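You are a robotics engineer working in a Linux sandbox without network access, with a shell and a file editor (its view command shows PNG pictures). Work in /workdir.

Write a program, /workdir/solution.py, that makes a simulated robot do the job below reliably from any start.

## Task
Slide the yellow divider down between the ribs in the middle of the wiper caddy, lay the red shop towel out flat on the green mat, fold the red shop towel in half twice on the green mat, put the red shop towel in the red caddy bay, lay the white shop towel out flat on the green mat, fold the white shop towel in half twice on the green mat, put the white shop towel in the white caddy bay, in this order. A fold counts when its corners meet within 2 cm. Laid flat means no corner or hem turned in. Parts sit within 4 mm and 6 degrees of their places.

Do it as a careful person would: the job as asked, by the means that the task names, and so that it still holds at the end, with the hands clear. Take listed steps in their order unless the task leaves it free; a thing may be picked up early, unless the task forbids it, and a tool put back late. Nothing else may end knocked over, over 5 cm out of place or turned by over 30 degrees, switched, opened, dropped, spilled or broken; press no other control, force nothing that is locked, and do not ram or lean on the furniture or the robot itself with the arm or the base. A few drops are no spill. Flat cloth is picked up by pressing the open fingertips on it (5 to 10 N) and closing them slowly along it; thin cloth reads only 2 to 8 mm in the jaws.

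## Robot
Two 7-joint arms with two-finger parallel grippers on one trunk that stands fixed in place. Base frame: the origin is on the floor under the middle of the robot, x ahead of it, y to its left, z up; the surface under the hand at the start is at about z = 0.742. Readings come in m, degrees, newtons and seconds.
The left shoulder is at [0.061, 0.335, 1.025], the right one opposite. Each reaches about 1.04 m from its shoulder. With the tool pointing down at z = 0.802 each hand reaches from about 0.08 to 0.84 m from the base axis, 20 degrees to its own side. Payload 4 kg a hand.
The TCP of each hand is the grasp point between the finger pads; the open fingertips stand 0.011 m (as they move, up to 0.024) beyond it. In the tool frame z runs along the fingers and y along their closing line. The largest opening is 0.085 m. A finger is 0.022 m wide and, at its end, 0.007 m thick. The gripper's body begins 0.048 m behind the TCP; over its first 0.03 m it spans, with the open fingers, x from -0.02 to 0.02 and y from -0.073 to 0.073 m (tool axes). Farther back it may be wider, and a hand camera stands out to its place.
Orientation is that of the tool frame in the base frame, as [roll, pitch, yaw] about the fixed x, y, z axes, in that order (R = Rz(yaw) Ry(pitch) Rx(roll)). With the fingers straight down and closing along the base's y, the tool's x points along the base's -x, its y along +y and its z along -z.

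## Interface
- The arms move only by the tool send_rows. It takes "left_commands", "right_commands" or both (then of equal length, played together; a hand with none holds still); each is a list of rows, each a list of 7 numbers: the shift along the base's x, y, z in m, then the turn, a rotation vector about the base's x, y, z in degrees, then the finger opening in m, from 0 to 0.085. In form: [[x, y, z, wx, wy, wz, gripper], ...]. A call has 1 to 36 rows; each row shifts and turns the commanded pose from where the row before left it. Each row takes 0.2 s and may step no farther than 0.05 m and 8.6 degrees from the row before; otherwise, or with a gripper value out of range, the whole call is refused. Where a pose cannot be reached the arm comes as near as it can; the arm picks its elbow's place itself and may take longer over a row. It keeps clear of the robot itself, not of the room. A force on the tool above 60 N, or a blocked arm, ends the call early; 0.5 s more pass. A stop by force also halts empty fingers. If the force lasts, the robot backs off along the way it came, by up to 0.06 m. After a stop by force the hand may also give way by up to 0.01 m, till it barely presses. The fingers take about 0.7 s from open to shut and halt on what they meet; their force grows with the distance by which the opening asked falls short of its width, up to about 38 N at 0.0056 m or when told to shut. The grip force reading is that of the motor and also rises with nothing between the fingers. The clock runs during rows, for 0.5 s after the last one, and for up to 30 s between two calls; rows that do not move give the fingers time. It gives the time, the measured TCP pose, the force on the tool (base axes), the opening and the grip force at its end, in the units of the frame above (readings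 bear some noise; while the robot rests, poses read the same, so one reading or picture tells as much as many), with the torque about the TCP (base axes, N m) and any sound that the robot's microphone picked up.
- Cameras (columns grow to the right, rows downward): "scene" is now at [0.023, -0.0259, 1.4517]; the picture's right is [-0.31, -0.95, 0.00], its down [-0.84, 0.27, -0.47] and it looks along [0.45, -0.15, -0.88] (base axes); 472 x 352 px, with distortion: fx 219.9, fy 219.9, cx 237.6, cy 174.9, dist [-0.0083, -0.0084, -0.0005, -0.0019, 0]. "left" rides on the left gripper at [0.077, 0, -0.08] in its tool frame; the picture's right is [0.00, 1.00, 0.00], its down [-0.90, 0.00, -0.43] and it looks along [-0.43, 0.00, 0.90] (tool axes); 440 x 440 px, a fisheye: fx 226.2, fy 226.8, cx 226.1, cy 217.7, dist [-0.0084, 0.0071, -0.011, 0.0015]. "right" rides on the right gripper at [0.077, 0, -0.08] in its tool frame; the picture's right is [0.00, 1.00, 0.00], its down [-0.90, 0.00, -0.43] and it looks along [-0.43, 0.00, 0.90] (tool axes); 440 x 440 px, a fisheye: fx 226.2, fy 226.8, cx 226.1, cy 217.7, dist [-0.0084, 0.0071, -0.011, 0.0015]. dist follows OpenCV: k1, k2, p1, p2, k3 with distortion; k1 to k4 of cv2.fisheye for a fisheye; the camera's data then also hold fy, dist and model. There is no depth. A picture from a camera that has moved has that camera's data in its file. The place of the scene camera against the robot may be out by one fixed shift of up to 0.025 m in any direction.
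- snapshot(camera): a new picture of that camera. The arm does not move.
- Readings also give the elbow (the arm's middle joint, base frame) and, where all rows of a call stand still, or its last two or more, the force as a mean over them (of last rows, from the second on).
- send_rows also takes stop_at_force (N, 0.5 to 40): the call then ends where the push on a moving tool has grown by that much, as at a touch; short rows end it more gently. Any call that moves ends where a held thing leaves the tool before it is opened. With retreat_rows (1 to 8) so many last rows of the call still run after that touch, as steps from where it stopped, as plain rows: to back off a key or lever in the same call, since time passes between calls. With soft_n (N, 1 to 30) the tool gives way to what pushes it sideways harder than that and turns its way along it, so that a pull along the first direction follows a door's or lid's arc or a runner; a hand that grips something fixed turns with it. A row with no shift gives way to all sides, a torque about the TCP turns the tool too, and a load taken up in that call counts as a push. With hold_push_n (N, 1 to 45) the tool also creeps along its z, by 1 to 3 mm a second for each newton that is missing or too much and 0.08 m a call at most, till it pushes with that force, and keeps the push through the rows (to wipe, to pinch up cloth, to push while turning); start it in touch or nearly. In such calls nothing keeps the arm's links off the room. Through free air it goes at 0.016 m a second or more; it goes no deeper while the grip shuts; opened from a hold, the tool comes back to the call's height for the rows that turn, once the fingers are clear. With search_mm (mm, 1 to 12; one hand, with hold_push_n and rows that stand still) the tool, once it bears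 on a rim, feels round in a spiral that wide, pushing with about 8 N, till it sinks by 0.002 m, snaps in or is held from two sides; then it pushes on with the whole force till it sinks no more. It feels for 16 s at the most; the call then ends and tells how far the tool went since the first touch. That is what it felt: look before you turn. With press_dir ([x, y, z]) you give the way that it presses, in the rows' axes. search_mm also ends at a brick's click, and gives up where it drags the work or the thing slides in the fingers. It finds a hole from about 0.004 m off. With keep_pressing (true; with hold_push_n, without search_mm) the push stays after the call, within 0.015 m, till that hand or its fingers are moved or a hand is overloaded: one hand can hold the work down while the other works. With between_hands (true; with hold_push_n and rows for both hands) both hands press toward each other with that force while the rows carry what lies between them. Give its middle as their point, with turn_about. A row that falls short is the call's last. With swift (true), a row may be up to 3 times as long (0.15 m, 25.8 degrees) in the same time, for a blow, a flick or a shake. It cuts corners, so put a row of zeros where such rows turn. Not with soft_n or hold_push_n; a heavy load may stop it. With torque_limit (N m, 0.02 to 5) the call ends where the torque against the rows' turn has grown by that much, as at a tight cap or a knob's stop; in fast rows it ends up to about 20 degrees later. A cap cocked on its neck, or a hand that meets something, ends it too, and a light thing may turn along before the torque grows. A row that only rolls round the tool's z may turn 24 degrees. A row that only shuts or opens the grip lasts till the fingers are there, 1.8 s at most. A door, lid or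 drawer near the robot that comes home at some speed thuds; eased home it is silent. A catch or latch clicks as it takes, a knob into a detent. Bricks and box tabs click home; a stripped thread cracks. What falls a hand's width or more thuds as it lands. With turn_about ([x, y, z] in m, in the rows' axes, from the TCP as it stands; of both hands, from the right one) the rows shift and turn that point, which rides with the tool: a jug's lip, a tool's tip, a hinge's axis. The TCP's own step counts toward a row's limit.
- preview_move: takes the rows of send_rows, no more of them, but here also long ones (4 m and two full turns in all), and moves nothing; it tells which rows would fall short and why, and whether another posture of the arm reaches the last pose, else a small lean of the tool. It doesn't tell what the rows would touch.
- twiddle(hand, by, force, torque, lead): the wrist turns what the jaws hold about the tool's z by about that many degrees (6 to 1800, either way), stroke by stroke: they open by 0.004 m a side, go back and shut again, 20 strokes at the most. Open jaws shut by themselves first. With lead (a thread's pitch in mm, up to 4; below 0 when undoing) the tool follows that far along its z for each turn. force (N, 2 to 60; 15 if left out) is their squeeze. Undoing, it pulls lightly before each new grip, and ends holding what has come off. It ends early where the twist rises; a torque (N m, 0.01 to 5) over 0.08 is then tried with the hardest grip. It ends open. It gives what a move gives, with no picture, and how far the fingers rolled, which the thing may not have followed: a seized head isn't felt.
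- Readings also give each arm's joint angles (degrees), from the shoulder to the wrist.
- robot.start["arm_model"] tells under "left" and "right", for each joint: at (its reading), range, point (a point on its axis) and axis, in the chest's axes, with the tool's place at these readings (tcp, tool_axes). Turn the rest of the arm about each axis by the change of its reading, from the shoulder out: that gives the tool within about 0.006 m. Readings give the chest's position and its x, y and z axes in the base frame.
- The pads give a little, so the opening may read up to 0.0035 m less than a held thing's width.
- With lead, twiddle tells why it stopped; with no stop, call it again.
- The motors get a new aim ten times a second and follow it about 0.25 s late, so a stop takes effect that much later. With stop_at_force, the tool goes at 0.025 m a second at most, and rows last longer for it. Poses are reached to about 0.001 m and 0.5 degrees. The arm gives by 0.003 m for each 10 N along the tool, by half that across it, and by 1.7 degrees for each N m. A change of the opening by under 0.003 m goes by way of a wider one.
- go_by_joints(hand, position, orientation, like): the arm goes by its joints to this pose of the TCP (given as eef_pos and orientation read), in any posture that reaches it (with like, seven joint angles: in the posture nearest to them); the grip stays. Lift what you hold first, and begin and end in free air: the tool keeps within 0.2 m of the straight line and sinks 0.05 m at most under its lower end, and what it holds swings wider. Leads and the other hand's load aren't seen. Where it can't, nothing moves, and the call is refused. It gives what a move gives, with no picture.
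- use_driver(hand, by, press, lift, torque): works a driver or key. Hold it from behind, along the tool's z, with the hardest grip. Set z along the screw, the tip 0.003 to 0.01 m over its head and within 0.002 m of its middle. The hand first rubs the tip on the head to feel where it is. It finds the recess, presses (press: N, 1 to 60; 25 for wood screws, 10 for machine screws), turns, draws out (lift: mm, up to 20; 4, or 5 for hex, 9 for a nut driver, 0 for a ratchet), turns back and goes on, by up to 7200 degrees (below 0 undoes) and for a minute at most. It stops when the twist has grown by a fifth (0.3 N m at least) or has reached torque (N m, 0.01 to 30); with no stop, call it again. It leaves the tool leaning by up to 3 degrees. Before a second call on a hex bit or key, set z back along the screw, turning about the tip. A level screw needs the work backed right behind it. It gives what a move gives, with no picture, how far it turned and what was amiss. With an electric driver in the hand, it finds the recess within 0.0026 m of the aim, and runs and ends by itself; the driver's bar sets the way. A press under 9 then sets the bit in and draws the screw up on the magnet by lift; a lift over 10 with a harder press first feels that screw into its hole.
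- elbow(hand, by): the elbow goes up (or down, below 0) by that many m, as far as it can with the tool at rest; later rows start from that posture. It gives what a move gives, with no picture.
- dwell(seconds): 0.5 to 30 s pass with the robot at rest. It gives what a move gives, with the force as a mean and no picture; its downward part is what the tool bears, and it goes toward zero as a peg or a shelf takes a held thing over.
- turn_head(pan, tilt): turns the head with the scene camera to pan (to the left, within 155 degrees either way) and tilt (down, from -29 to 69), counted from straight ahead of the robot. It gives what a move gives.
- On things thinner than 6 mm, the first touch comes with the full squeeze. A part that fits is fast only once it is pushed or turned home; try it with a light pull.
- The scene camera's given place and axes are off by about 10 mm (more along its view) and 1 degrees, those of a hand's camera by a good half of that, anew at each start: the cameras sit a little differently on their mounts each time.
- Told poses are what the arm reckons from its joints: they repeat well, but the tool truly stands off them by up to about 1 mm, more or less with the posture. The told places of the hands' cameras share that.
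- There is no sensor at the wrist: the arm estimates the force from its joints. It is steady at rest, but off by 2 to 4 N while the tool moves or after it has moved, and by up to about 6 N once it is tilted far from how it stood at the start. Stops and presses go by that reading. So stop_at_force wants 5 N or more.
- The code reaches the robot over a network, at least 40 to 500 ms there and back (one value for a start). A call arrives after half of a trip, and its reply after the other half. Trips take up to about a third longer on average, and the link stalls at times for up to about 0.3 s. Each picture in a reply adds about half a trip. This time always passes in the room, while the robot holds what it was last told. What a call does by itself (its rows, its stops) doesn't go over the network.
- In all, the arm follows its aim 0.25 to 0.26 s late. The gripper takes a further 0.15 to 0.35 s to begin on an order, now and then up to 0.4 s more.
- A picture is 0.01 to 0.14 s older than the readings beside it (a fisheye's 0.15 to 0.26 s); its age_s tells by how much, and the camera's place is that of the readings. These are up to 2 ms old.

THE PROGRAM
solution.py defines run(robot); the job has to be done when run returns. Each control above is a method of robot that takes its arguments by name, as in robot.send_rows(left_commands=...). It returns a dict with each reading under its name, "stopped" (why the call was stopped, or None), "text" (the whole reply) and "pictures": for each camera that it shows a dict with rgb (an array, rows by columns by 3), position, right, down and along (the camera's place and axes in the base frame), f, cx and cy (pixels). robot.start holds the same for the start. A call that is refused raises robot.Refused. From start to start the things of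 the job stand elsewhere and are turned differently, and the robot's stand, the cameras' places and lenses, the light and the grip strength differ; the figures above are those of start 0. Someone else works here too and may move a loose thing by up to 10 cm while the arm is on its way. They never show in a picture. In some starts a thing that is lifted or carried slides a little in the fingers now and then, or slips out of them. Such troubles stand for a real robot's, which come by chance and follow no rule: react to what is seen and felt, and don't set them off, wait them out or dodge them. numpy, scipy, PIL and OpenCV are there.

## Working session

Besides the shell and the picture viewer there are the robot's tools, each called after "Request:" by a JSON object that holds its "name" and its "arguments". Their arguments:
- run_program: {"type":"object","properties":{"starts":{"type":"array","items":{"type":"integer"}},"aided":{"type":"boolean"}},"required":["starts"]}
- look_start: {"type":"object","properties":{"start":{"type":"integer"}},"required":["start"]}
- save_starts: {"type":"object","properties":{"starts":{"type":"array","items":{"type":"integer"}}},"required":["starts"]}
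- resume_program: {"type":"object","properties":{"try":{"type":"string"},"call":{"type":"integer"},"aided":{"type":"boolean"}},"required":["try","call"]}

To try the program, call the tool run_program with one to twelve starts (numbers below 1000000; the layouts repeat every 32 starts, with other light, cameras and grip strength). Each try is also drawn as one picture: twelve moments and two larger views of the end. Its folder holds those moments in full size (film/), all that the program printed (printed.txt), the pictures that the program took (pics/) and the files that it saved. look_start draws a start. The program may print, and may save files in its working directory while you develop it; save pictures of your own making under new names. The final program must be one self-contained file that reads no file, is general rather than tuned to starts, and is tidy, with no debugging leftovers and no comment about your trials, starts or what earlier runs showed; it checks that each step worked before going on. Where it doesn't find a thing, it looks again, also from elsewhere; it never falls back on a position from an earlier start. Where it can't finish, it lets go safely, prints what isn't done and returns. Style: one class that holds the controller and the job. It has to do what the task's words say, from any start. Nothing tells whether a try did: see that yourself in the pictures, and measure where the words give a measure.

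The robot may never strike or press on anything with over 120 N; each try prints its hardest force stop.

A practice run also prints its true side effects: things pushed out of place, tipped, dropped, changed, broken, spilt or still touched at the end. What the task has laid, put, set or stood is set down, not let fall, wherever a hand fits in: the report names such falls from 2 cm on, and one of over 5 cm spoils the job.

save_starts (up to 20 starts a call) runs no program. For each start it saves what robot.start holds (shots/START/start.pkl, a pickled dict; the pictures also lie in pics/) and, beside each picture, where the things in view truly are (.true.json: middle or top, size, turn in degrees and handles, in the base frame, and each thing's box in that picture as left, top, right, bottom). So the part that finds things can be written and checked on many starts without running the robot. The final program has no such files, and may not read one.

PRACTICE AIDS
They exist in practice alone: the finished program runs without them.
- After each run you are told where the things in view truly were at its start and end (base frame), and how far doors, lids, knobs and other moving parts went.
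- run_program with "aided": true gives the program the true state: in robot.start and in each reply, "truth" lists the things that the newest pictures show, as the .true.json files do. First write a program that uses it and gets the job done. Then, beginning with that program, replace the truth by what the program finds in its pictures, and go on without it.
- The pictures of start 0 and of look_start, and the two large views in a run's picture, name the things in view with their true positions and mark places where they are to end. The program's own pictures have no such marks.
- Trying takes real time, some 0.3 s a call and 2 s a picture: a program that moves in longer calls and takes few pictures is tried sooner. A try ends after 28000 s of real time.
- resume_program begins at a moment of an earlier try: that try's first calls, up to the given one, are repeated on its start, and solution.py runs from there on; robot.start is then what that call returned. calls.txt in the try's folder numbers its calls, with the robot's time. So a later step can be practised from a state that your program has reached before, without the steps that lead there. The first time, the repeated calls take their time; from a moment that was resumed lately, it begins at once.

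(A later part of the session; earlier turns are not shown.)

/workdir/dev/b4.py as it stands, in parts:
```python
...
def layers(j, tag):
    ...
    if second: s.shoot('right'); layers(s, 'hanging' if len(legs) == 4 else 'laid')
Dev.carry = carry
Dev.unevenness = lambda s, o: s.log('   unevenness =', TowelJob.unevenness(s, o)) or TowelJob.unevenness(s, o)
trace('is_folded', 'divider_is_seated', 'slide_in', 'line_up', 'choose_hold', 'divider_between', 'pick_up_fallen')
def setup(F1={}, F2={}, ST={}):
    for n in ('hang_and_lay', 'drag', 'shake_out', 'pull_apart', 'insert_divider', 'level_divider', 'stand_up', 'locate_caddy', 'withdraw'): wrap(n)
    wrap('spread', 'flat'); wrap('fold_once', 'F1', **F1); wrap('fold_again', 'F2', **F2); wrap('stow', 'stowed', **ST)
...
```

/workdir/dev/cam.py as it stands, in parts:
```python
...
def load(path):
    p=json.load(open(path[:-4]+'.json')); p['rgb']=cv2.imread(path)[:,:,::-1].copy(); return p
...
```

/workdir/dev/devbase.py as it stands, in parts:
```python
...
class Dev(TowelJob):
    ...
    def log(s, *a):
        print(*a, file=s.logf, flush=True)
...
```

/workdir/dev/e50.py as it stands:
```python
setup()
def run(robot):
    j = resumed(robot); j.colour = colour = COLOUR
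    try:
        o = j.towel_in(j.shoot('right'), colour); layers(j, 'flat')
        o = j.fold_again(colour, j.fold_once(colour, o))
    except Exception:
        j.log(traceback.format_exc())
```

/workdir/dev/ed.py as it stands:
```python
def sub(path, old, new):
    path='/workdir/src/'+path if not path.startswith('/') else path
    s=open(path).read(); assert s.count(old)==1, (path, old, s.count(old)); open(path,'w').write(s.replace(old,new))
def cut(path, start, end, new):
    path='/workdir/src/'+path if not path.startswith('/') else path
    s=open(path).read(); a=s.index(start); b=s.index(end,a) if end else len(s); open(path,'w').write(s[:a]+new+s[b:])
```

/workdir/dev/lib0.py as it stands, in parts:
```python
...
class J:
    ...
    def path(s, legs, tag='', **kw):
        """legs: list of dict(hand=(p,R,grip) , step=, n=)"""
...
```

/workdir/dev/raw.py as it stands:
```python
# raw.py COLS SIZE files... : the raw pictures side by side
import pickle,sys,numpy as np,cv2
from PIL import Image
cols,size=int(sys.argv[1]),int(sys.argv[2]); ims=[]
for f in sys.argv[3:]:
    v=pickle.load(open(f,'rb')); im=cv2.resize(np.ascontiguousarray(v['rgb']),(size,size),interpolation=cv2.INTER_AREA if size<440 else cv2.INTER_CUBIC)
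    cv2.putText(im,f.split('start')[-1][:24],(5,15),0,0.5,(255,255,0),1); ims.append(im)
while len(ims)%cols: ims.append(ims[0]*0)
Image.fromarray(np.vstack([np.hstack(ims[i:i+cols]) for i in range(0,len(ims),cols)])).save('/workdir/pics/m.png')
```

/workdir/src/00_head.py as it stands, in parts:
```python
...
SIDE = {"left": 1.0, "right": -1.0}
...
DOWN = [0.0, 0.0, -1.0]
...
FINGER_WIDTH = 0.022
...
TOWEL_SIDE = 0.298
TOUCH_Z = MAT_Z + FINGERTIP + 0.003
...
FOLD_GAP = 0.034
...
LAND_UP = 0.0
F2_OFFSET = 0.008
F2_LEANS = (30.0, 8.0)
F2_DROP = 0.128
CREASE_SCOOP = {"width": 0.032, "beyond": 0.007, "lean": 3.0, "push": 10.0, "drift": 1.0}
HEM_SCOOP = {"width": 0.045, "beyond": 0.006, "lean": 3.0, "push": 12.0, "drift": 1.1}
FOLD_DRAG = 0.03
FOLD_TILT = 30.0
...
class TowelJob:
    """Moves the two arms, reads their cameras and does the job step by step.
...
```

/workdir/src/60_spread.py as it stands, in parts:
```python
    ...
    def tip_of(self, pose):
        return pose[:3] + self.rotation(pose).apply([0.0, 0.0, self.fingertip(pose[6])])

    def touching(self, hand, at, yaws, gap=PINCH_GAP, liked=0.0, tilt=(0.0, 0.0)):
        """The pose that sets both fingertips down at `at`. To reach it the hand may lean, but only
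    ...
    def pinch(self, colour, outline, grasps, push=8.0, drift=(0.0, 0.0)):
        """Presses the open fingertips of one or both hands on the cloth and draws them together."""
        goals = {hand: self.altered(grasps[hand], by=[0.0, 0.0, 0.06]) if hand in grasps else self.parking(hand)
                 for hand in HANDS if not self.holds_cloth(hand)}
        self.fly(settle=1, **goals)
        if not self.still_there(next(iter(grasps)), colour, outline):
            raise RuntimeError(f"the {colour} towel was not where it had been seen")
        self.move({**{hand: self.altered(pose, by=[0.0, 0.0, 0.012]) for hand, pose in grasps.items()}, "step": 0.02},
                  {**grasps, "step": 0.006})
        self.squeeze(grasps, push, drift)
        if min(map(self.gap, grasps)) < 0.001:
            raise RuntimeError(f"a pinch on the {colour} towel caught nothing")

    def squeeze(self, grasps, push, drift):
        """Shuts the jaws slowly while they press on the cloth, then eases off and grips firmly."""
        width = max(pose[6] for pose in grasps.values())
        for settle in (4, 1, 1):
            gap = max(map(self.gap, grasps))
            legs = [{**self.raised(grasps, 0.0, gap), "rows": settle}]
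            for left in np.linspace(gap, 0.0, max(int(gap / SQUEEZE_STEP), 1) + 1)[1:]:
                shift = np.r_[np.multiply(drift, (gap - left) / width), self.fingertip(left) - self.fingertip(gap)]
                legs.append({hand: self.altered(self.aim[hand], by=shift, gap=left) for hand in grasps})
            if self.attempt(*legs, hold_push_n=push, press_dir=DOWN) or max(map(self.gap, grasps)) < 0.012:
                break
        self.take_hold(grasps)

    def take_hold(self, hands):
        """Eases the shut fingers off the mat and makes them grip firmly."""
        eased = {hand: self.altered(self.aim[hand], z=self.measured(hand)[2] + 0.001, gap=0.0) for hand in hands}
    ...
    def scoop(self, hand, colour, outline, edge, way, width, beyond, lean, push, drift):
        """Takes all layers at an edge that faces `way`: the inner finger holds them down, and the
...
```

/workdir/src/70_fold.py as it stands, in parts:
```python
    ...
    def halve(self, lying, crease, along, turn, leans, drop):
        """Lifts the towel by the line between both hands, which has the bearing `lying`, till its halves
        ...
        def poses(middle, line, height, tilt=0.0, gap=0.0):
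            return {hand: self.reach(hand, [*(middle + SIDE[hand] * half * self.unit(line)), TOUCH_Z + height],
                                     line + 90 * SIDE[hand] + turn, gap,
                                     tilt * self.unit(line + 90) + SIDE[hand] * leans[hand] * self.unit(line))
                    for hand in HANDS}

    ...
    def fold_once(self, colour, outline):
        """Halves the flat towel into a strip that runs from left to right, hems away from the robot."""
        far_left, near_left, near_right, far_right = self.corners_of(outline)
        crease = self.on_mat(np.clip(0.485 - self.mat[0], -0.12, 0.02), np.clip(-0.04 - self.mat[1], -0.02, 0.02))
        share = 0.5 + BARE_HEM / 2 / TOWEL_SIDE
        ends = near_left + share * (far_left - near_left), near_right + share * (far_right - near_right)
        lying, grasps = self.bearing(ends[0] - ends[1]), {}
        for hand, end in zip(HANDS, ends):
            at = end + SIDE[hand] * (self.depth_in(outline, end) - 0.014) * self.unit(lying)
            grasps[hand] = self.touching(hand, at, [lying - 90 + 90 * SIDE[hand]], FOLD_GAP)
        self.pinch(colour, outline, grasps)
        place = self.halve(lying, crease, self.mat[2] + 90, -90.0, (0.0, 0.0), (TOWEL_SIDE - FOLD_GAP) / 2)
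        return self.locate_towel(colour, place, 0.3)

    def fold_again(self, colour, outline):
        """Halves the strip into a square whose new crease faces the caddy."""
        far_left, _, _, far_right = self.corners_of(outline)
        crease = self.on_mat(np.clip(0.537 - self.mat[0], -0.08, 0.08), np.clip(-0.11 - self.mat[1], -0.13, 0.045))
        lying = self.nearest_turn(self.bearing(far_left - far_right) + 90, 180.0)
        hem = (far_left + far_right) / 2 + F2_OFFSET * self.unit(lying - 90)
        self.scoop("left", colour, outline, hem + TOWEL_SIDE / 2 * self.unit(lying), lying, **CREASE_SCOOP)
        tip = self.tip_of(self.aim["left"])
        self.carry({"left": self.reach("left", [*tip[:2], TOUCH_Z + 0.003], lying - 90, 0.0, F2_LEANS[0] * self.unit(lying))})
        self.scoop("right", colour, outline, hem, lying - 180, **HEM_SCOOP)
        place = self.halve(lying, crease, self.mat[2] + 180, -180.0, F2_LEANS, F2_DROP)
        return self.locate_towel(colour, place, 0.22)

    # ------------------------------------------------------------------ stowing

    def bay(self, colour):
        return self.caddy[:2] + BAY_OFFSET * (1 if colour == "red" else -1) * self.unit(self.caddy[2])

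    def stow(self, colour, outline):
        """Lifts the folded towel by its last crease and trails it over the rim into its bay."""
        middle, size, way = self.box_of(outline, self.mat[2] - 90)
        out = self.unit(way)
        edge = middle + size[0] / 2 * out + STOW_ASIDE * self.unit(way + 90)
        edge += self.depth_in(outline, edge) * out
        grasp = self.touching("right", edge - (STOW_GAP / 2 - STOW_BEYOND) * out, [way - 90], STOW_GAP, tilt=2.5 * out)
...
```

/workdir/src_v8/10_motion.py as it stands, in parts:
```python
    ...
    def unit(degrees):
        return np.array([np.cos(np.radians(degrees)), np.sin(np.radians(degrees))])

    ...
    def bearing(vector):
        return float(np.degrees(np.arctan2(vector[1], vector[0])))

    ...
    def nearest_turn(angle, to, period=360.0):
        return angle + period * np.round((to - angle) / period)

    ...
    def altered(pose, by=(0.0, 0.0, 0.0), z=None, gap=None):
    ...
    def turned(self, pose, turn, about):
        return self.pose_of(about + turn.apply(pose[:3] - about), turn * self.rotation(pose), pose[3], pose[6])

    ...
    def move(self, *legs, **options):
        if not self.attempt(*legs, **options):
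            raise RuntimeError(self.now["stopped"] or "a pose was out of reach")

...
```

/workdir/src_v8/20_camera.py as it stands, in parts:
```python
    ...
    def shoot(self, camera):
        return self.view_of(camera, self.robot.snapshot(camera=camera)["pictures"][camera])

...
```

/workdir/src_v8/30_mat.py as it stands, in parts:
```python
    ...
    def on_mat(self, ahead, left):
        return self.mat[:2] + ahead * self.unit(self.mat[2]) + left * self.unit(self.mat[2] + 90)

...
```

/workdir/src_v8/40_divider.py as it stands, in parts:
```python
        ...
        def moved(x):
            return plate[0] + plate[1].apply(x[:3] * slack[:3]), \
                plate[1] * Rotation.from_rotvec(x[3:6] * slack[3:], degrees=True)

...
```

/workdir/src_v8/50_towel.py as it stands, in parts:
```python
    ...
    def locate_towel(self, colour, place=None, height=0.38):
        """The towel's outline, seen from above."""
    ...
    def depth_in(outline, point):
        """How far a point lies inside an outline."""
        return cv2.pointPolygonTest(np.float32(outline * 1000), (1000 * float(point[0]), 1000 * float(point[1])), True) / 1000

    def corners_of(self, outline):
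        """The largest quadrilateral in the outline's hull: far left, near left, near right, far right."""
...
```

View /workdir/pics/m.png

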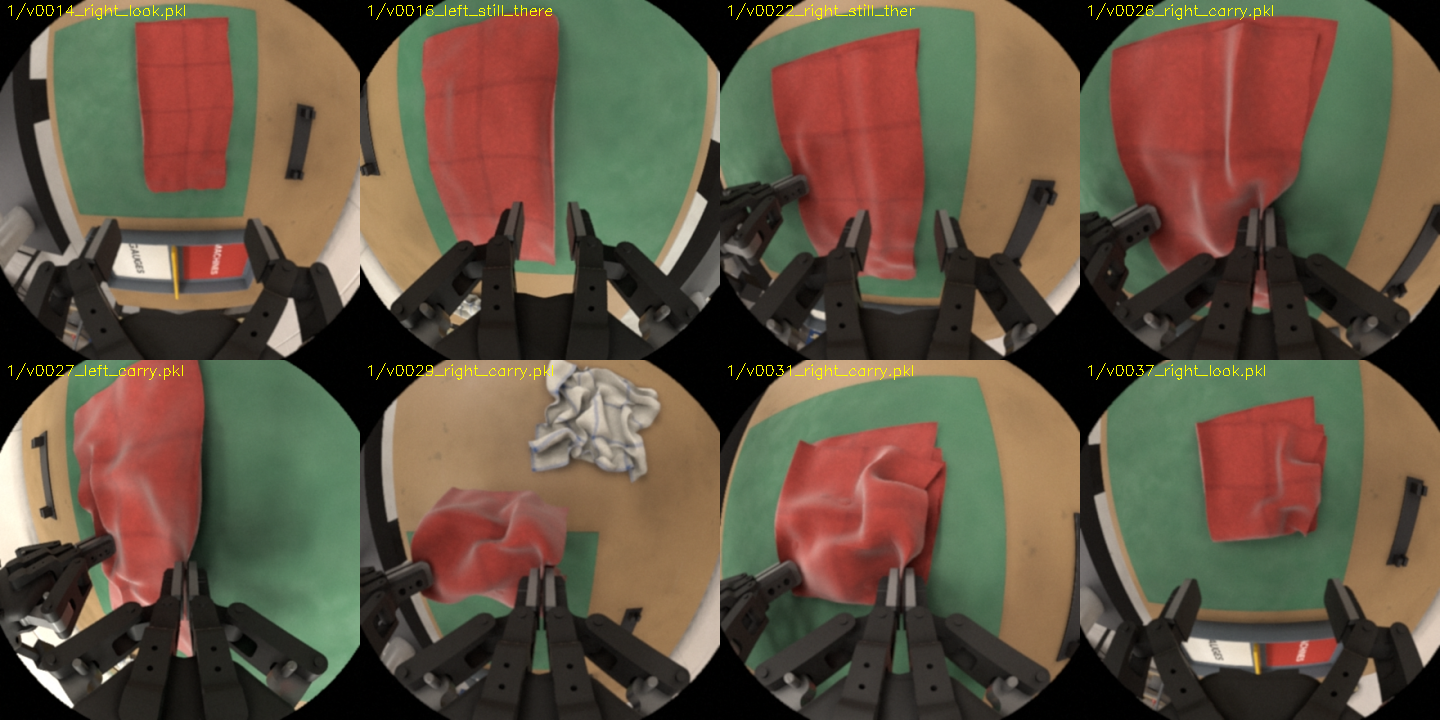

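```bash
cd /workdir && cat > /tmp/e3.py <<'EOF'
import sys; sys.path.insert(0, 'dev')
from ed import *
cut('00_head.py','CREASE_SCOOP','FOLD_DRAG =','''CREASE_SCOOP = {"width": 0.028, "beyond": 0.007, "lean": 3.0, "push": 10.0, "drift": 1.0}
HEM_SCOOP = {"width": 0.029, "beyond": 0.005, "lean": 3.0, "push": 12.0, "drift": 1.0}
''')
sub('00_head.py','F2_OFFSET = 0.008','F2_OFFSET = 0.02')
sub('70_fold.py','''        far_left, _, _, far_right = self.corners_of(outline)
''','''        far_left, near_left, near_right, far_right = self.corners_of(outline)
''')
sub('70_fold.py','''        lying = self.nearest_turn(self.bearing(far_left - far_right) + 90, 180.0)
        hem = (far_left + far_right) / 2 + F2_OFFSET * self.unit(lying - 90)
        self.scoop("left", colour, outline, hem + TOWEL_SIDE / 2 * self.unit(lying), lying, **CREASE_SCOOP)
''','''        lying = self.nearest_turn(self.bearing(far_left + near_left - far_right - near_right) + 90, 180.0)
        hem = (far_left + far_right) / 2 + F2_OFFSET * self.unit(lying - 90)
        fold = (near_left + near_right) / 2 + F2_OFFSET * self.unit(lying - 90)
        self.scoop("left", colour, outline, fold, lying, **CREASE_SCOOP)
''')
EOF
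python3 /tmp/e3.py && ./mk.sh dev/state.py dev/b4.py dev/e50.py dev/args.py && python3 dev/mock.py runs/070_start1/v0078* | tail -3
cat > last.sh <<'EOF'
#!/bin/bash
cd /workdir; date; d=$(ls -d runs/* | tail -1); grep -h "PHASE\|TROUBLE\|Error\|squeeze\|!!" $d/log.txt | cut -c1-220; python3 dev/raw.py ${2:-4} ${3:-360} $(ls $d/v*.pkl | tail -${1:-8})
EOF
chmod +x last.sh
```

```text
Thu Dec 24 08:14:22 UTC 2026
6
mock time 67
```

Request:
{"name": "resume_program", "arguments": {"try": "070_start1", "call": 78, "aided": true}}

```text
start 1: the program ran to its end; ended at 231 s after 25 calls; force stops 0; side effects: shop wiper is still touched; picture: runs/076_start1/film.png
truly, at the start (base frame, m): yellow divider middle [0.764, -0.128, 0.774], turned -91.0 degrees; red shop towel middle [0.404, 0.232, 0.754], its own corners [[0.333, 0.3, 0.747], [0.352, 0.215, 0.766], [0.497, 0.167, 0.741], [0.465, 0.313, 0.741]], 27% lying open; green mat top [0.483, -0.09, 0.742], turned -90.0 degrees; red caddy bay top [0.62, -0.425, 0.744], turned -90.0 degrees; white shop towel middle [0.653, 0.291, 0.751], its own corners [[0.562, 0.201, 0.741], [0.713, 0.191, 0.741], [0.751, 0.347, 0.741], [0.627, 0.369, 0.76]], 33% lying open; white caddy bay top [0.42, -0.425, 0.744], turned -90.0 degrees; wiper caddy middle [0.52, -0.425, 0.762], turned -90.0 degrees; divider rest middle [0.764, -0.128, 0.751], turned -91.0 degrees
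truly, at the end (base frame, m): yellow divider middle [0.52, -0.424, 0.774], turned -90.0 degrees; red shop towel middle [0.548, -0.072, 0.745], its own corners [[0.619, 0.084, 0.743], [0.621, -0.215, 0.743], [0.617, -0.217, 0.743], [0.617, 0.071, 0.746]], 49% lying open; green mat top [0.483, -0.09, 0.742], turned -90.0 degrees; red caddy bay top [0.62, -0.425, 0.744], turned -90.0 degrees; white shop towel middle [0.653, 0.291, 0.751], its own corners [[0.562, 0.201, 0.741], [0.713, 0.191, 0.741], [0.751, 0.347, 0.741], [0.627, 0.37, 0.76]], 33% lying open; white caddy bay top [0.42, -0.425, 0.744], turned -90.0 degrees; divider rest middle [0.764, -0.128, 0.751], turned -91.0 degrees; wiper caddy middle [0.52, -0.425, 0.762], turned -90.0 degrees
```

```bash
cd /workdir && ./last.sh
```

```text
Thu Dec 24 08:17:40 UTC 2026
   PHASE flat red t 0 sides [302. 294. 292. 300.] diag [426. 414.] z [1. 1. 1. 4.] top 0.75 open 0.99
[5] t=187.1 squeeze<pinch | l10 [0.4943, 0.0589, 0.7673] F=[-2.5, 0.0, 8.1] gap=2.0 g=43.8 j7=36 | r10 [0.5104, -0.2062, 0.7673] F=[-1.6, -0.1, 7.0] gap=1.7 g=43.6 j7=50
   PHASE F1 max 12 x [  4  -0  -4   0] y [-148 -150 144 155] z [  1   1   5   1] at [616 -69] top 0.757 0.51 gap 85.1 85.1
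[18] t=218.7 squeeze<pinch | l9 [0.4901, -0.0544, 0.7668] F=[-4.6, 0.6, 11.6] gap=5.9 g=6.7 j7=40
[24] t=230.1 squeeze<pinch | r9 [0.6059, -0.0434, 0.7673] F=[4.3, -0.6, 10.5] gap=0.0 g=35.6 j7=61
   TROUBLE in fold_again a pinch on the red towel caught nothing
    raise RuntimeError(f"a pinch on the {colour} towel caught nothing")
RuntimeError: a pinch on the red towel caught nothing
```

View /workdir/pics/m.png

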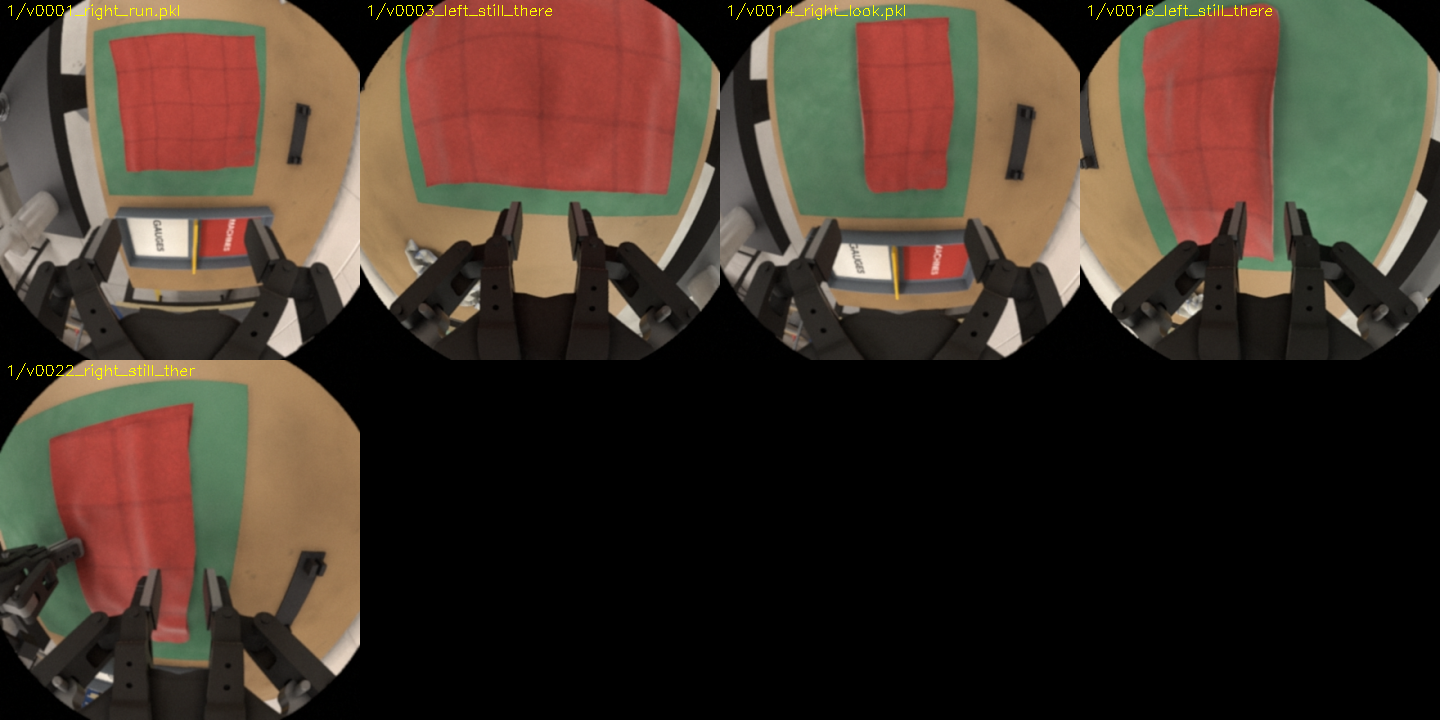

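```bash
cd /workdir && for r in $(ls -d runs/03[0-9]_* runs/04[0-6]_* runs/04[89]_* runs/05[0-9]_* runs/06[0-9]_*); do l=$(grep -h "PHASE F2" $r/log.txt 2>/dev/null | tail -1 | cut -c10-130); [ -n "$l" ] && echo "${r#runs/} $(grep -h '^ARGS' $r/solution.py | tail -1 | cut -c1-70) | $l"; done; echo; grep -H "PHASE F2" runs/047_*/log.txt runs/070_*/log.txt | sed 's/runs.//; s/.log.txt: *PHASE//' | cut -c1-130
```

```text
030_start2  | F2 red d [18. 20. 32. 33. 37. 53.] rel [-10  -8   1] [ 22 -12   6] [ 7 -2 10] [-19  22   1] top 0.775 open 0.28
032_start2  | F2 red d [ 8. 13. 22. 23. 30. 37.] rel [4 8 1] [20 -8  2] [-8  2  2] [-16   0   1] top 0.764 open 0.29
034_start2 ARGS = dict(gap=0.06, push=11.0) | F2 red d [12. 19. 24. 27. 30. 44.] rel [ 3 10  1] [ 14 -18   1] [ 4 -2  1] [-21   9   1] top 0.765 open 0.28
035_start2 ARGS = dict(gap=0.058, push=11.0, insets=(0.022, 0.018), shift=(-0.003 | F2 red d [ 4.  6. 10. 32. 37. 41.] rel [-7  6  1] [ 17 -20  10] [-1  5  3] [-9 10  1] top 0.771 open 0.27
037_start2 ARGS = dict(gap=0.056, push=11.0, insets=(0.013, 0.018), shift=(0.002, | F2 red d [21. 21. 34. 38. 39. 59.] rel [10 11  1] [ 16 -22   4] [ 1 -8  2] [-27  19   1] top 0.773 open 0.28
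038_start2 ARGS = dict(margin=0.009, gap=0.056, push=8.0, insets=(-0.003, 0.018), | F2 red d [37. 43. 51. 54. 64. 82.] rel [-15 -28   1] [ 28 -28   1] [10 20  1] [-24  35   1] top 0.774 open 0.3
040_start2 ARGS = dict() | F2 red d [  2.  10.  95.  97. 105. 107.] rel [-37  32   1] [ 41 -37  13] [ 35 -29  10] [-38  34   2] top 0.774 open 0.22
041_start2 ARGS = dict() | F2 red d [ 3.  3.  5. 18. 20. 20.] rel [-3  4  1] [  8 -11   8] [-4  2  3] [-1  6  3] top 0.77 open 0.26
043_start2 ARGS = dict(aside=0.045) | F2 red d [  6.  18.  22. 223. 229. 232.] rel [-6 60  1] [  22 -170    2] [-16  50  12] [ 0 58  1] top 0.775 open 0.35
044_start2 ARGS = dict(aside=0.07) | F2 red d [ 7. 10. 14. 17. 21. 27.] rel [ 2 -4  1] [ 0 -2 10] [-10  12   8] [ 8 -6  1] top 0.778 open 0.26
045_start2 ARGS = dict(aside=0.022) | F2 red d [11. 19. 19. 27. 30. 44.] rel [-1  5  1] [  6 -21   4] [-13  19   3] [ 8 -2  1] top 0.782 open 0.26
046_start2 ARGS = dict(yaw=-180, dy=0.008, dx=0.012) | F2 red d [ 6.  6.  8. 14. 18. 22.] rel [2 0 1] [ 0 -1  7] [-10   6  13] [ 6 -4  2] top 0.778 open 0.26
050_start2 ARGS = dict() | F2 max 13 head [ 2. -1. -7.  6.] out [-4.  2. -7. -4.] z [1. 1. 9. 7.] top 0.772 open 0.26 gap 85.1
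051_start2 ARGS = dict() | F2 max 42 head [  3.  -1. -11.  25.] out [ -4.   1.   6. -12.] z [ 1.  1. 16.  3.] top 0.786 open 0.27 gap 85.1
052_start2 ARGS = dict() | F2 red d [37. 37. 40. 55. 55. 76.] rel [ 12 -37   1] [-30  27   5] [-6 -5  1] [24 16  1] top 0.776 open 0.27
053_start2 ARGS = dict() | F2 max 50 head [ 22.  21. -28.   6.] out [-0.  3.  2. 14.] z [1. 1. 5. 4.] top 0.777 open 0.22 gap 85.1
054_start2 ARGS = dict() | F2 max 55 head [ -0.  -0. -49. -17.] out [  2.   7. -17.   8.] z [1. 2. 4. 4.] top 0.77 open 0.26 gap 84.8
055_start2 ARGS = dict(gap=0.046, qin=0.024, aside=0.02, push=11.0, aim=0.003) | F2 max 37 head [ -1.  -1. -32. -16.] out [-16. -12.  -3.   1.] z [ 1.  1. 17. 17.] top 0.769 open 0.26 gap 85.1 85.1
056_start2 ARGS = dict() | F2 max 25 head [16. 19. -2.  8.] out [-5. -1. -3. -1.] z [ 1.  2. 16. 11.] top 0.78 open 0.24 gap 85.1 85.1
058_start2 ARGS = dict(aim=0.006); HOLD = 0.0035 | F2 max 17 head [ 5.  6. 10. 17.] out [-4. -1. -0.  5.] z [ 1.  2. 17.  8.] top 0.765 open 0.27 gap 85.1 85.1
059_start2 ARGS = dict(); HOLD = 0.0 | F2 max 16 head [-15. -16.  -4. -10.] out [-10.  -6.  -2.  -2.] z [ 1.  1. 10.  2.] top 0.764 open 0.27 gap 85.1 85.1
060_start2 ARGS = dict(); HOLD = 0.0 | F2 max 17 head [-14. -13.  -9.  -2.] out [-10.  -7.  -6.  -1.] z [ 1.  2. 17.  8.] top 0.765 open 0.27 gap 85.1 85.1
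061_start2 ARGS = dict(); HOLD = 0.0 | F2 max 14 head [-20. -18. -10. -11.] out [-14.  -9.  -6.  -9.] z [1. 1. 6. 1.] top 0.765 open 0.27 gap 85.1 85.1
062_start2 ARGS = dict(); HOLD = 0.0 | F2 max 14 head [-10.  -8.  -0.  -1.] out [-8. -3.  0. -3.] z [1. 1. 6. 1.] top 0.765 open 0.27 gap 85.1 85.1
063_start2 ARGS = dict(); HOLD = 0.0 | F2 max 14 head [-10.  -8.  -0.  -1.] out [-8. -3. -0. -3.] z [1. 1. 6. 1.] top 0.765 open 0.27 gap 85.1 85.1
064_start2 ARGS = dict(); HOLD = 0.0 | F2 max 17 head [-14. -13.  -9.  -2.] out [-10.  -7.  -6.  -1.] z [ 1.  2. 17.  8.] top 0.765 open 0.27 gap 85.1 85.1
065_start2 ARGS = dict(); HOLD = 0.0 | F2 max 17 head [-14. -13.  -9.  -2.] out [-10.  -7.  -6.  -1.] z [ 1.  2. 17.  8.] top 0.765 open 0.27 gap 85.1 85.1
067_start2 ARGS = dict(gap=0.04, inside=0.02, push=32.0, lean=0.0); HOLD = 0.0 | F2 max 14 head [-10.  -8.  -0.  -1.] out [-8. -3. -0. -3.] z [1. 1. 6. 1.] top 0.765 open 0.27 gap 85.1 85.1
068_start2 ARGS = dict(); HOLD = 0.0 | F2 max 47 head [-39. -40. -43. -56.] out [ 12.   8. -35. -10.] z [1. 4. 1. 1.] top 0.775 open 0.25 gap 85.1 85.1
069_start2 ARGS = dict(); HOLD = 0.0 | F2 max 16 head [-56. -56. -55. -67.] out [ -9.  -9. -10. -19.] z [2. 7. 1. 1.] top 0.77 open 0.24 gap 85.1 84.8

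047_start1 F2 max 30 head [ -8.   1.  -5. -23.] out [-1.  1. 10.  7.] z [ 2.  3.  1. 21.] top 0.765 open 0.27 gap 85.1
047_start1 F2 max 181 head [   5.   -4. -171.  -11.] out [ 4.  3. 42.  7.] z [1. 6. 1. 5.] top 0.776 open 0.34 gap 85.1
047_start14 F2 max 135 head [   6.    0. -108.   -6.] out [ -2.   1. -74.  11.] z [1. 2. 8. 3.] top 0.778 open 0.28 gap 85.3
047_start15 F2 max 100 head [  -3.   -1.  -72. -100.] out [-3.  2.  4. -5.] z [ 1.  1. 30. 12.] top 0.772 open 0.26 gap 85.3
047_start15 F2 max 32 head [  6.   2. -11. -23.] out [ 2. -5.  8.  7.] z [ 1.  3.  1. 14.] top 0.771 open 0.27 gap 85.3
047_start2 F2 max 134 head [   3.   -5. -106.  -98.] out [ -2.  -1. -79. -29.] z [ 1.  6.  5. 20.] top 0.786 open 0.26 gap 84.8
047_start2 F2 max 31 head [ -0. -13. -11. -19.] out [  2.   6.   7. -14.] z [ 1.  3.  9. 20.] top 0.772 open 0.25 gap 85.1
047_start21 F2 max 28 head [ -9.  -3.  -2. -13.] out [-3. -0. 10. 12.] z [ 1.  3.  7. 24.] top 0.766 open 0.27 gap 85.2
047_start21 F2 max 177 head [   8.    3. -167.  -13.] out [-3.  1. 21.  5.] z [ 1.  4.  1. 11.] top 0.775 open 0.33 gap 85.2
047_start23 F2 max 19 head [ -4.   4.  -6. -12.] out [-2.  1.  8.  9.] z [1. 1. 1. 7.] top 0.764 open 0.27 gap 85.3
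047_start23 F2 max 30 head [  5.   2. -11. -21.] out [ 1. -1. 12. 12.] z [ 1.  4.  4. 12.] top 0.771 open 0.27 gap 84.8
047_start3 F2 max 191 head [   6.    1.  -63. -181.] out [  1.   2. -35.  40.] z [ 1.  1. 37.  1.] top 0.779 open 0.33 gap 85.3
047_start3 F2 max 231 head [   6.    1.  -88. -225.] out [-13.   1.   5.  -4.] z [2. 6. 4. 1.] top 0.783 open 0.35 gap 85.3
047_start6 F2 max 153 head [  13.   -0.   -7. -108.] out [ -3.   4. -25. -93.] z [ 1.  4. 21. 23.] top 0.782 open 0.27 gap 85.0
047_start8 F2 max 251 head [   6.   -0.  -36. -244.] out [ -5.   2. -14. -28.] z [ 1.  4. 35. 23.] top 0.783 open 0.33 gap 85.1
047_start8 F2 max 237 head [   1.   -1.  -70. -234.] out [  2.  -4.   4. -17.] z [ 1.  2. 17. 20.] top 0.778 open 0.33 gap 85.1
047_start9 F2 max 189 head [   3.    4.   -6. -179.] out [ 2.  1. -8. 45.] z [1. 1. 3. 1.] top 0.774 open 0.35 gap 85.2
070_start0 F2 max 61 x [-29. -25.  27.  28.] y [  2. -15.  -2.  16.] z [1. 1. 4. 2.] at [582.  11.] top 0.774 open 0.29 gap 85.1 8
070_start1 F2 max 11 x [-5.  3. -1.  4.] y [ 2. -4. -0.  2.] z [2. 2. 7. 4.] at [589.  22.] top 0.784 open 0.27 gap 85.1 85.1
070_start1 F2 max 120 x [-45.  53.  35. -42.] y [ 32. -36. -20.  24.] z [1. 1. 1. 4.] at [553.  38.] top 0.772 open 0.31 gap 85.1 
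070_start14 F2 max 35 x [-14. -15.  11.  19.] y [ 2. -4.  0.  2.] z [2. 1. 4. 1.] at [589.  24.] top 0.767 open 0.27 gap 85.3 85.3
070_start14 F2 max 57 x [-10.  18.  20. -28.] y [  2. -13. -10.  21.] z [ 8.  1.  1. 10.] at [578.  29.] top 0.77 open 0.29 gap 85
070_start15 F2 max 35 x [ -9. -14.   4.  20.] y [ 2. -5. -0.  4.] z [2. 1. 6. 1.] at [591.  24.] top 0.775 open 0.26 gap 85.3 84.8
070_start15 F2 max 102 x [-26.  30.  44. -48.] y [ 18. -21. -19.  22.] z [7. 1. 1. 1.] at [528.  40.] top 0.78 open 0.3 gap 85.3 8
070_start21 F2 max 69 x [-35.  20.  30. -16.] y [  6. -14. -16.  24.] z [1. 1. 3. 1.] at [565.  38.] top 0.773 open 0.29 gap 84.8 
070_start23 F2 max 155 x [-77.  47.  78. -47.] y [-20. -18. -14.  52.] z [ 2.  1.  2. -1.] at [525.   4.] top 0.767 open 0.38 gap 
070_start3 F2 max 52 x [-15. -24.  21.  17.] y [-11. -15.  11.  15.] z [1. 1. 1. 1.] at [587.  12.] top 0.778 open 0.28 gap 85.3 8
070_start6 F2 max 166 x [-42.  50.  72. -80.] y [-22. -14. -16.  52.] z [1. 1. 2. 1.] at [528.  38.] top 0.773 open 0.35 gap 85.0 
070_start8 F2 max 19 x [-4. -6.  4.  6.] y [  6.   2. -12.   4.] z [2. 1. 6. 2.] at [583. -14.] top 0.765 open 0.27 gap 85.1 85.1
070_start8 F2 max 41 x [-11.  13.  17. -19.] y [ 2. -6. -8. 12.] z [2. 1. 1. 6.] at [580.  -3.] top 0.768 open 0.29 gap 85.1 85.1
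```

```bash
cd /workdir && cp -r src src_v9 && cat > /tmp/e4.py <<'EOF'
import sys; sys.path.insert(0, 'dev')
from ed import *
cut('00_head.py','F2_OFFSET','FOLD_DRAG =','''F2_OFFSET = (0.0, 0.0)
F2_LEANS = (27.0, 12.0)
CREASE_INSET = 0.01
PEEL_OVERLAP = 0.009
PEEL_STROKE = 0.024
PEEL_PUSH = 5.0
F2_PUSH = 10.0
''')
sub('60_spread.py','''        """Presses the open fingertips of one or both hands on the cloth and draws them together."""
        goals =''','''        """Presses the open fingertips of one or both hands on the cloth and draws them together."""
        self.set_on(colour, outline, grasps)
        self.squeeze(grasps, push, drift)

    def set_on(self, colour, outline, grasps):
        """Sets the open fingertips down on the towel, after a look whether it has been moved."""
        goals =''')
sub('60_spread.py','''        self.squeeze(grasps, push, drift)
        if min(map(self.gap, grasps)) < 0.001:
            raise RuntimeError(f"a pinch on the {colour} towel caught nothing")
''','')
sub('60_spread.py','''        self.take_hold(grasps)
''','''        self.take_hold(grasps)
        if min(map(self.gap, grasps)) < 0.001:
            raise RuntimeError("a pinch caught nothing")
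''')
sub('60_spread.py','def squeeze(self, grasps, push, drift):','def squeeze(self, grasps, push, drift=(0.0, 0.0)):')
cut('70_fold.py','    def fold_again','    # ------------------------------------------------------------------ stowing','''    def fold_again(self, colour, outline):
        """Halves the strip into a square whose new crease faces the caddy. A pinch takes only the
        layer that it touches, so the right hand first slides the upper hem back off the lower one."""
        far_left, near_left, near_right, far_right = self.corners_of(outline)
        crease = self.on_mat(np.clip(0.537 - self.mat[0], -0.08, 0.08), np.clip(-0.11 - self.mat[1], -0.13, 0.045))
        lying = self.nearest_turn(self.bearing(far_left + near_left - far_right - near_right) + 90, 180.0)
        inward = self.unit(lying)
        fold = (near_left + near_right) / 2 + F2_OFFSET[0] * self.unit(lying - 90)
        hem = (far_left + far_right) / 2 + F2_OFFSET[1] * self.unit(lying - 90)
        fold += (self.depth_in(outline, fold) - CREASE_INSET) * inward
        hem -= (self.depth_in(outline, hem) + FINGER_WIDTH / 2 - PEEL_OVERLAP) * inward
        grasps = {"left": self.touching("left", fold, [lying - 180], FOLD_GAP, -F2_LEANS[0]),
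                  "right": self.touching("right", hem, [lying - 360], FOLD_GAP)}
        self.set_on(colour, outline, grasps)
        slid = self.altered(grasps["right"], by=PEEL_STROKE * inward)
        heel = self.tip_of(slid) - np.r_[FINGER_WIDTH / 2 * inward, 0.0]
        rocked = self.turned(slid, Rotation.from_rotvec([*(F2_LEANS[1] * self.unit(lying - 90)), 0.0], degrees=True), heel)
        self.move({**grasps, "rows": 4}, {"right": slid, "step": 0.005}, {"right": rocked, "rows": 3},
                  hold_push_n=PEEL_PUSH, press_dir=DOWN)
        self.squeeze(grasps, F2_PUSH)
        place = self.halve(lying, crease, self.mat[2] + 180, -270.0, F2_LEANS, (TOWEL_SIDE - FOLD_GAP) / 2)
        return self.locate_towel(colour, place, 0.22)

''')
sub('70_fold.py','''self.unit(line)), TOUCH_Z + height],
                                     line + 90 * SIDE[hand] + turn, gap,''','''self.unit(line)),
                                            TOUCH_Z + height + 0.0002 * leans[hand]], line + 90 * SIDE[hand] + turn, gap,''')
sub('/workdir/dev/b4.py','Dev.carry = carry','''Dev.carry = carry
def squeeze(s, *a, **k):
    if inspect.stack(0)[1].function == 'fold_again': s.shoot('right'); layers(s, 'peeled')
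    TowelJob.squeeze(s, *a, **k)
Dev.squeeze = squeeze''')
EOF
python3 /tmp/e4.py && ./mk.sh dev/state.py dev/b4.py dev/e50.py dev/args.py && python3 dev/mock.py runs/070_start1/v0078* | tail -3; cat dev/mock.py | head -50; grep -n "move<fold_again\|fold_again" log.txt /tmp/mock*/log.txt 2>/dev/null | cut -c1-250 | head
```

```text
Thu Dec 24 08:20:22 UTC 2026
7
mock time 62
"""Smoke test: python3 dev/mock.py view.pkl  (plays solution.py against a robot that follows its rows and always shows that picture)"""
import sys, pickle, os, copy, numpy as np
from scipy.spatial.transform import Rotation as R
v = pickle.load(open(sys.argv[1], 'rb'))
class Mock:
    class Refused(Exception): pass
    def __init__(s):
        s.now = copy.deepcopy(v['now']); s.now.update(text='', stopped=None, truth=list(v['truth'].values())); s.start = s.reply()
    def reply(s, **k): return dict(copy.deepcopy(s.now), **k)
    def send_rows(s, **k):
        for h in ('left', 'right'):
            rows = k.get(h + '_commands', [])
            assert len(rows) <= 36
            for r in rows:
                assert np.linalg.norm(r[:3]) <= 0.05 and np.linalg.norm(r[3:6]) <= 8.6 and 0 <= r[6] <= 0.085, r
                s.now[h + '_eef_pos'] = list(np.add(s.now[h + '_eef_pos'], r[:3]))
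                s.now[h + '_orientation'] = list((R.from_rotvec(r[3:6], degrees=True) * R.from_euler('xyz', s.now[h + '_orientation'], degrees=True)).as_euler('xyz', degrees=True))
                s.now[h + '_finger_gap'] = max(r[6], 0.003); s.now[h + '_grasp_force'] = 30.0 if r[6] < 0.004 else 0.0
        s.now['t'] += 0.5 + 0.2 * max(len(k.get(h + '_commands', [])) for h in ('left', 'right'))
        return s.reply()
    def snapshot(s, camera): return s.reply(pictures={camera: {k: v[k] for k in ('rgb', 'position', 'right', 'down', 'along', 'f', 'fy', 'cx', 'cy', 'dist', 'model')}})
    def dwell(s, **k): return s.reply()
    def go_by_joints(s, hand, position, orientation, like):
        s.now[hand + '_eef_pos'], s.now[hand + '_orientation'] = position, orientation
        return s.reply()
ns = {}; src = open('/workdir/solution.py').read(); os.makedirs('/tmp/mock', exist_ok=True); os.chdir('/tmp/mock')
exec(compile(src, 'solution.py', 'exec'), ns)
m = Mock(); ns['run'](m); print('mock time', round(m.now['t'] - v['now']['t']))
if os.path.exists('log.txt'): os.system("grep -A12 Traceback log.txt | cut -c1-160; grep -c PHASE log.txt; rm -f *")
```

Request:
{"name": "resume_program", "arguments": {"try": "070_start1", "call": 78, "aided": true}}

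```text
start 1: the program ran to its end; ended at 251 s after 35 calls; force stops 0; side effects: none; picture: runs/077_start1/film.png
truly, at the start (base frame, m): yellow divider middle [0.764, -0.128, 0.774], turned -91.0 degrees; red shop towel middle [0.404, 0.232, 0.754], its own corners [[0.333, 0.3, 0.747], [0.352, 0.215, 0.766], [0.497, 0.167, 0.741], [0.465, 0.313, 0.741]], 27% lying open; green mat top [0.483, -0.09, 0.742], turned -90.0 degrees; red caddy bay top [0.62, -0.425, 0.744], turned -90.0 degrees; white shop towel middle [0.653, 0.291, 0.751], its own corners [[0.562, 0.201, 0.741], [0.713, 0.191, 0.741], [0.751, 0.347, 0.741], [0.627, 0.369, 0.76]], 33% lying open; white caddy bay top [0.42, -0.425, 0.744], turned -90.0 degrees; wiper caddy middle [0.52, -0.425, 0.762], turned -90.0 degrees; divider rest middle [0.764, -0.128, 0.751], turned -91.0 degrees
truly, at the end (base frame, m): yellow divider middle [0.52, -0.424, 0.774], turned -90.0 degrees; red shop towel middle [0.486, -0.03, 0.752], its own corners [[0.479, 0.101, 0.743], [0.454, -0.001, 0.743], [0.558, 0.021, 0.743], [0.559, 0.032, 0.745]], 32% lying open; green mat top [0.483, -0.09, 0.742], turned -90.0 degrees; red caddy bay top [0.62, -0.425, 0.744], turned -90.0 degrees; white shop towel middle [0.653, 0.291, 0.751], its own corners [[0.562, 0.201, 0.741], [0.713, 0.191, 0.741], [0.751, 0.347, 0.741], [0.627, 0.37, 0.76]], 33% lying open; white caddy bay top [0.42, -0.425, 0.744], turned -90.0 degrees; divider rest middle [0.764, -0.128, 0.751], turned -91.0 degrees; wiper caddy middle [0.52, -0.425, 0.762], turned -90.0 degrees
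```

```bash
cd /workdir && ./last.sh; grep "fold_again" $(ls -d runs/* | tail -1)/log.txt | cut -c1-250
```

```text
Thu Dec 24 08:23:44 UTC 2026
   PHASE flat red t 0 sides [302. 294. 292. 300.] diag [426. 414.] z [1. 1. 1. 4.] top 0.75 open 0.99
[5] t=186.5 squeeze<squeeze | l10 [0.4943, 0.0589, 0.7673] F=[-1.3, -0.6, 7.7] gap=2.0 g=43.8 j7=36 | r10 [0.5101, -0.2064, 0.7673] F=[-1.4, 1.1, 7.8] gap=2.0 g=43.6 j7=50
   PHASE F1 max 11 x [  2  -0  -2   0] y [-148 -148 144 154] z [  1   2   5   1] at [618 -60] top 0.757 0.51 gap 85.1 85.1
[19] shoot right squeeze
   PHASE peeled max 291 x [  3  -1  -4   2] y [-143 -142 136 148] z [  1   2   4   1] at [617 -60] top 0.764 0.49 gap 34.0 34.0
[20] t=224.0 squeeze<squeeze | l10 [0.4818, -0.0652, 0.7694] F=[-1.2, 2.0, 9.9] gap=1.7 g=44.3 j7=82 | r10 [0.6082, -0.0585, 0.7675] F=[0.0, 2.9, 9.8] gap=1.7 g=43.5 j7=-18
   PHASE pinched max 294 x [  5  -0  -4  -0] y [-146 -135 132 148] z [  1   2   5   1] at [604 -58] top 0.765 0.46 gap 1.7 1.7
   PHASE hanging max 152 x [-78  26  39  13] y [-55  -2  39  18] z [  1  26  24  -1] at [522 116] top 0.924 0.15 gap 1.7 1.3
   PHASE laid max 112 x [-58  46  46 -34] y [-39 -17  -6  62] z [  1   1   3   1] at [512  38] top 0.781 0.32 gap 1.7 1.3
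   PHASE F2 max 112 x [-58  46  46 -34] y [-39 -17  -6  63] z [  1   1   3   1] at [512  38] top 0.778 0.32 gap 84.8 85.1
   DO fold_again t 209.5
[17] t=216.5 set_on<fold_again | l6 [0.4804, -0.0642, 0.7711] F=[-1.3, 0.9, 1.3] gap=34.0 g=0.0 j7=82 | r6 [0.6257, -0.0589, 0.7677] F=[-0.6, 0.6, 0.2] gap=34.0 g=0.2 j7=-18
[18] t=219.6 fold_again<f | l12 [0.4808, -0.0644, 0.7684] F=[-1.9, 1.8, 5.2] gap=34.0 g=0.3 j7=82 | r12 [0.6067, -0.0588, 0.7666] F=[-3.1, 1.1, 4.6] gap=34.0 g=0.3 j7=-18
[30] t=241.1 halve<fold_again | l2 [0.4675, -0.1489, 0.882] F=[1.1, -0.6, -0.7] gap=21.5 g=0.0 j7=108 | r2 [0.6016, -0.1489, 0.8804] F=[-0.2, 0.2, 2.7] gap=21.1 g=0.1 j7=7
```

View /workdir/pics/m.png

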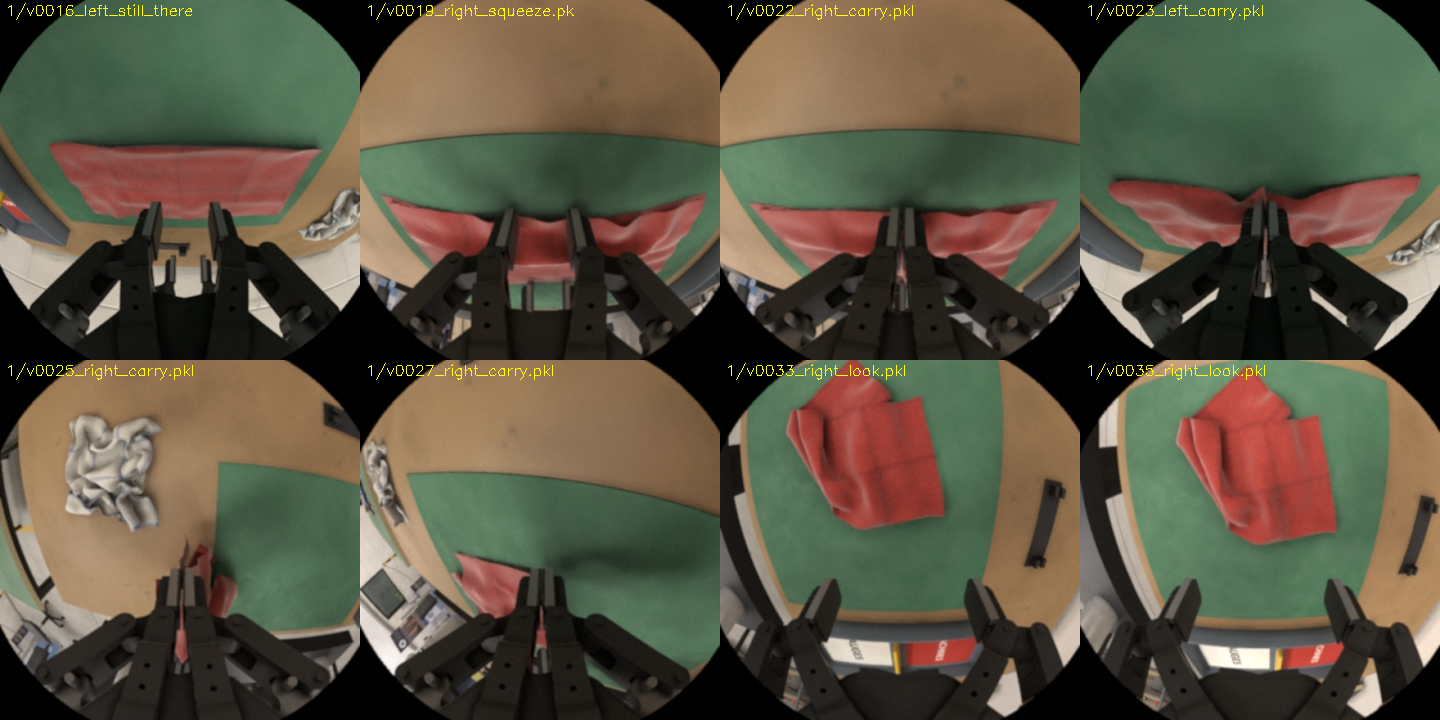

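```bash
cd /workdir && python3 - <<'EOF'
import pickle,glob,numpy as np,cv2
from PIL import Image
ims=[]
for f in ['v0019_right_squeeze','v0022_right_carry','v0023_left_carry']:
    v=pickle.load(open(f'runs/077_start1/{f}.pkl','rb')); im=np.ascontiguousarray(v['rgb'])[200:350,20:430]
    im=(255*(im/255.)**0.7).astype(np.uint8)
    ims.append(cv2.resize(im,None,fx=3.4,fy=3.4,interpolation=cv2.INTER_CUBIC))
Image.fromarray(np.vstack(ims)).save('pics/m.png')
EOF
```

```text
(no output)
```

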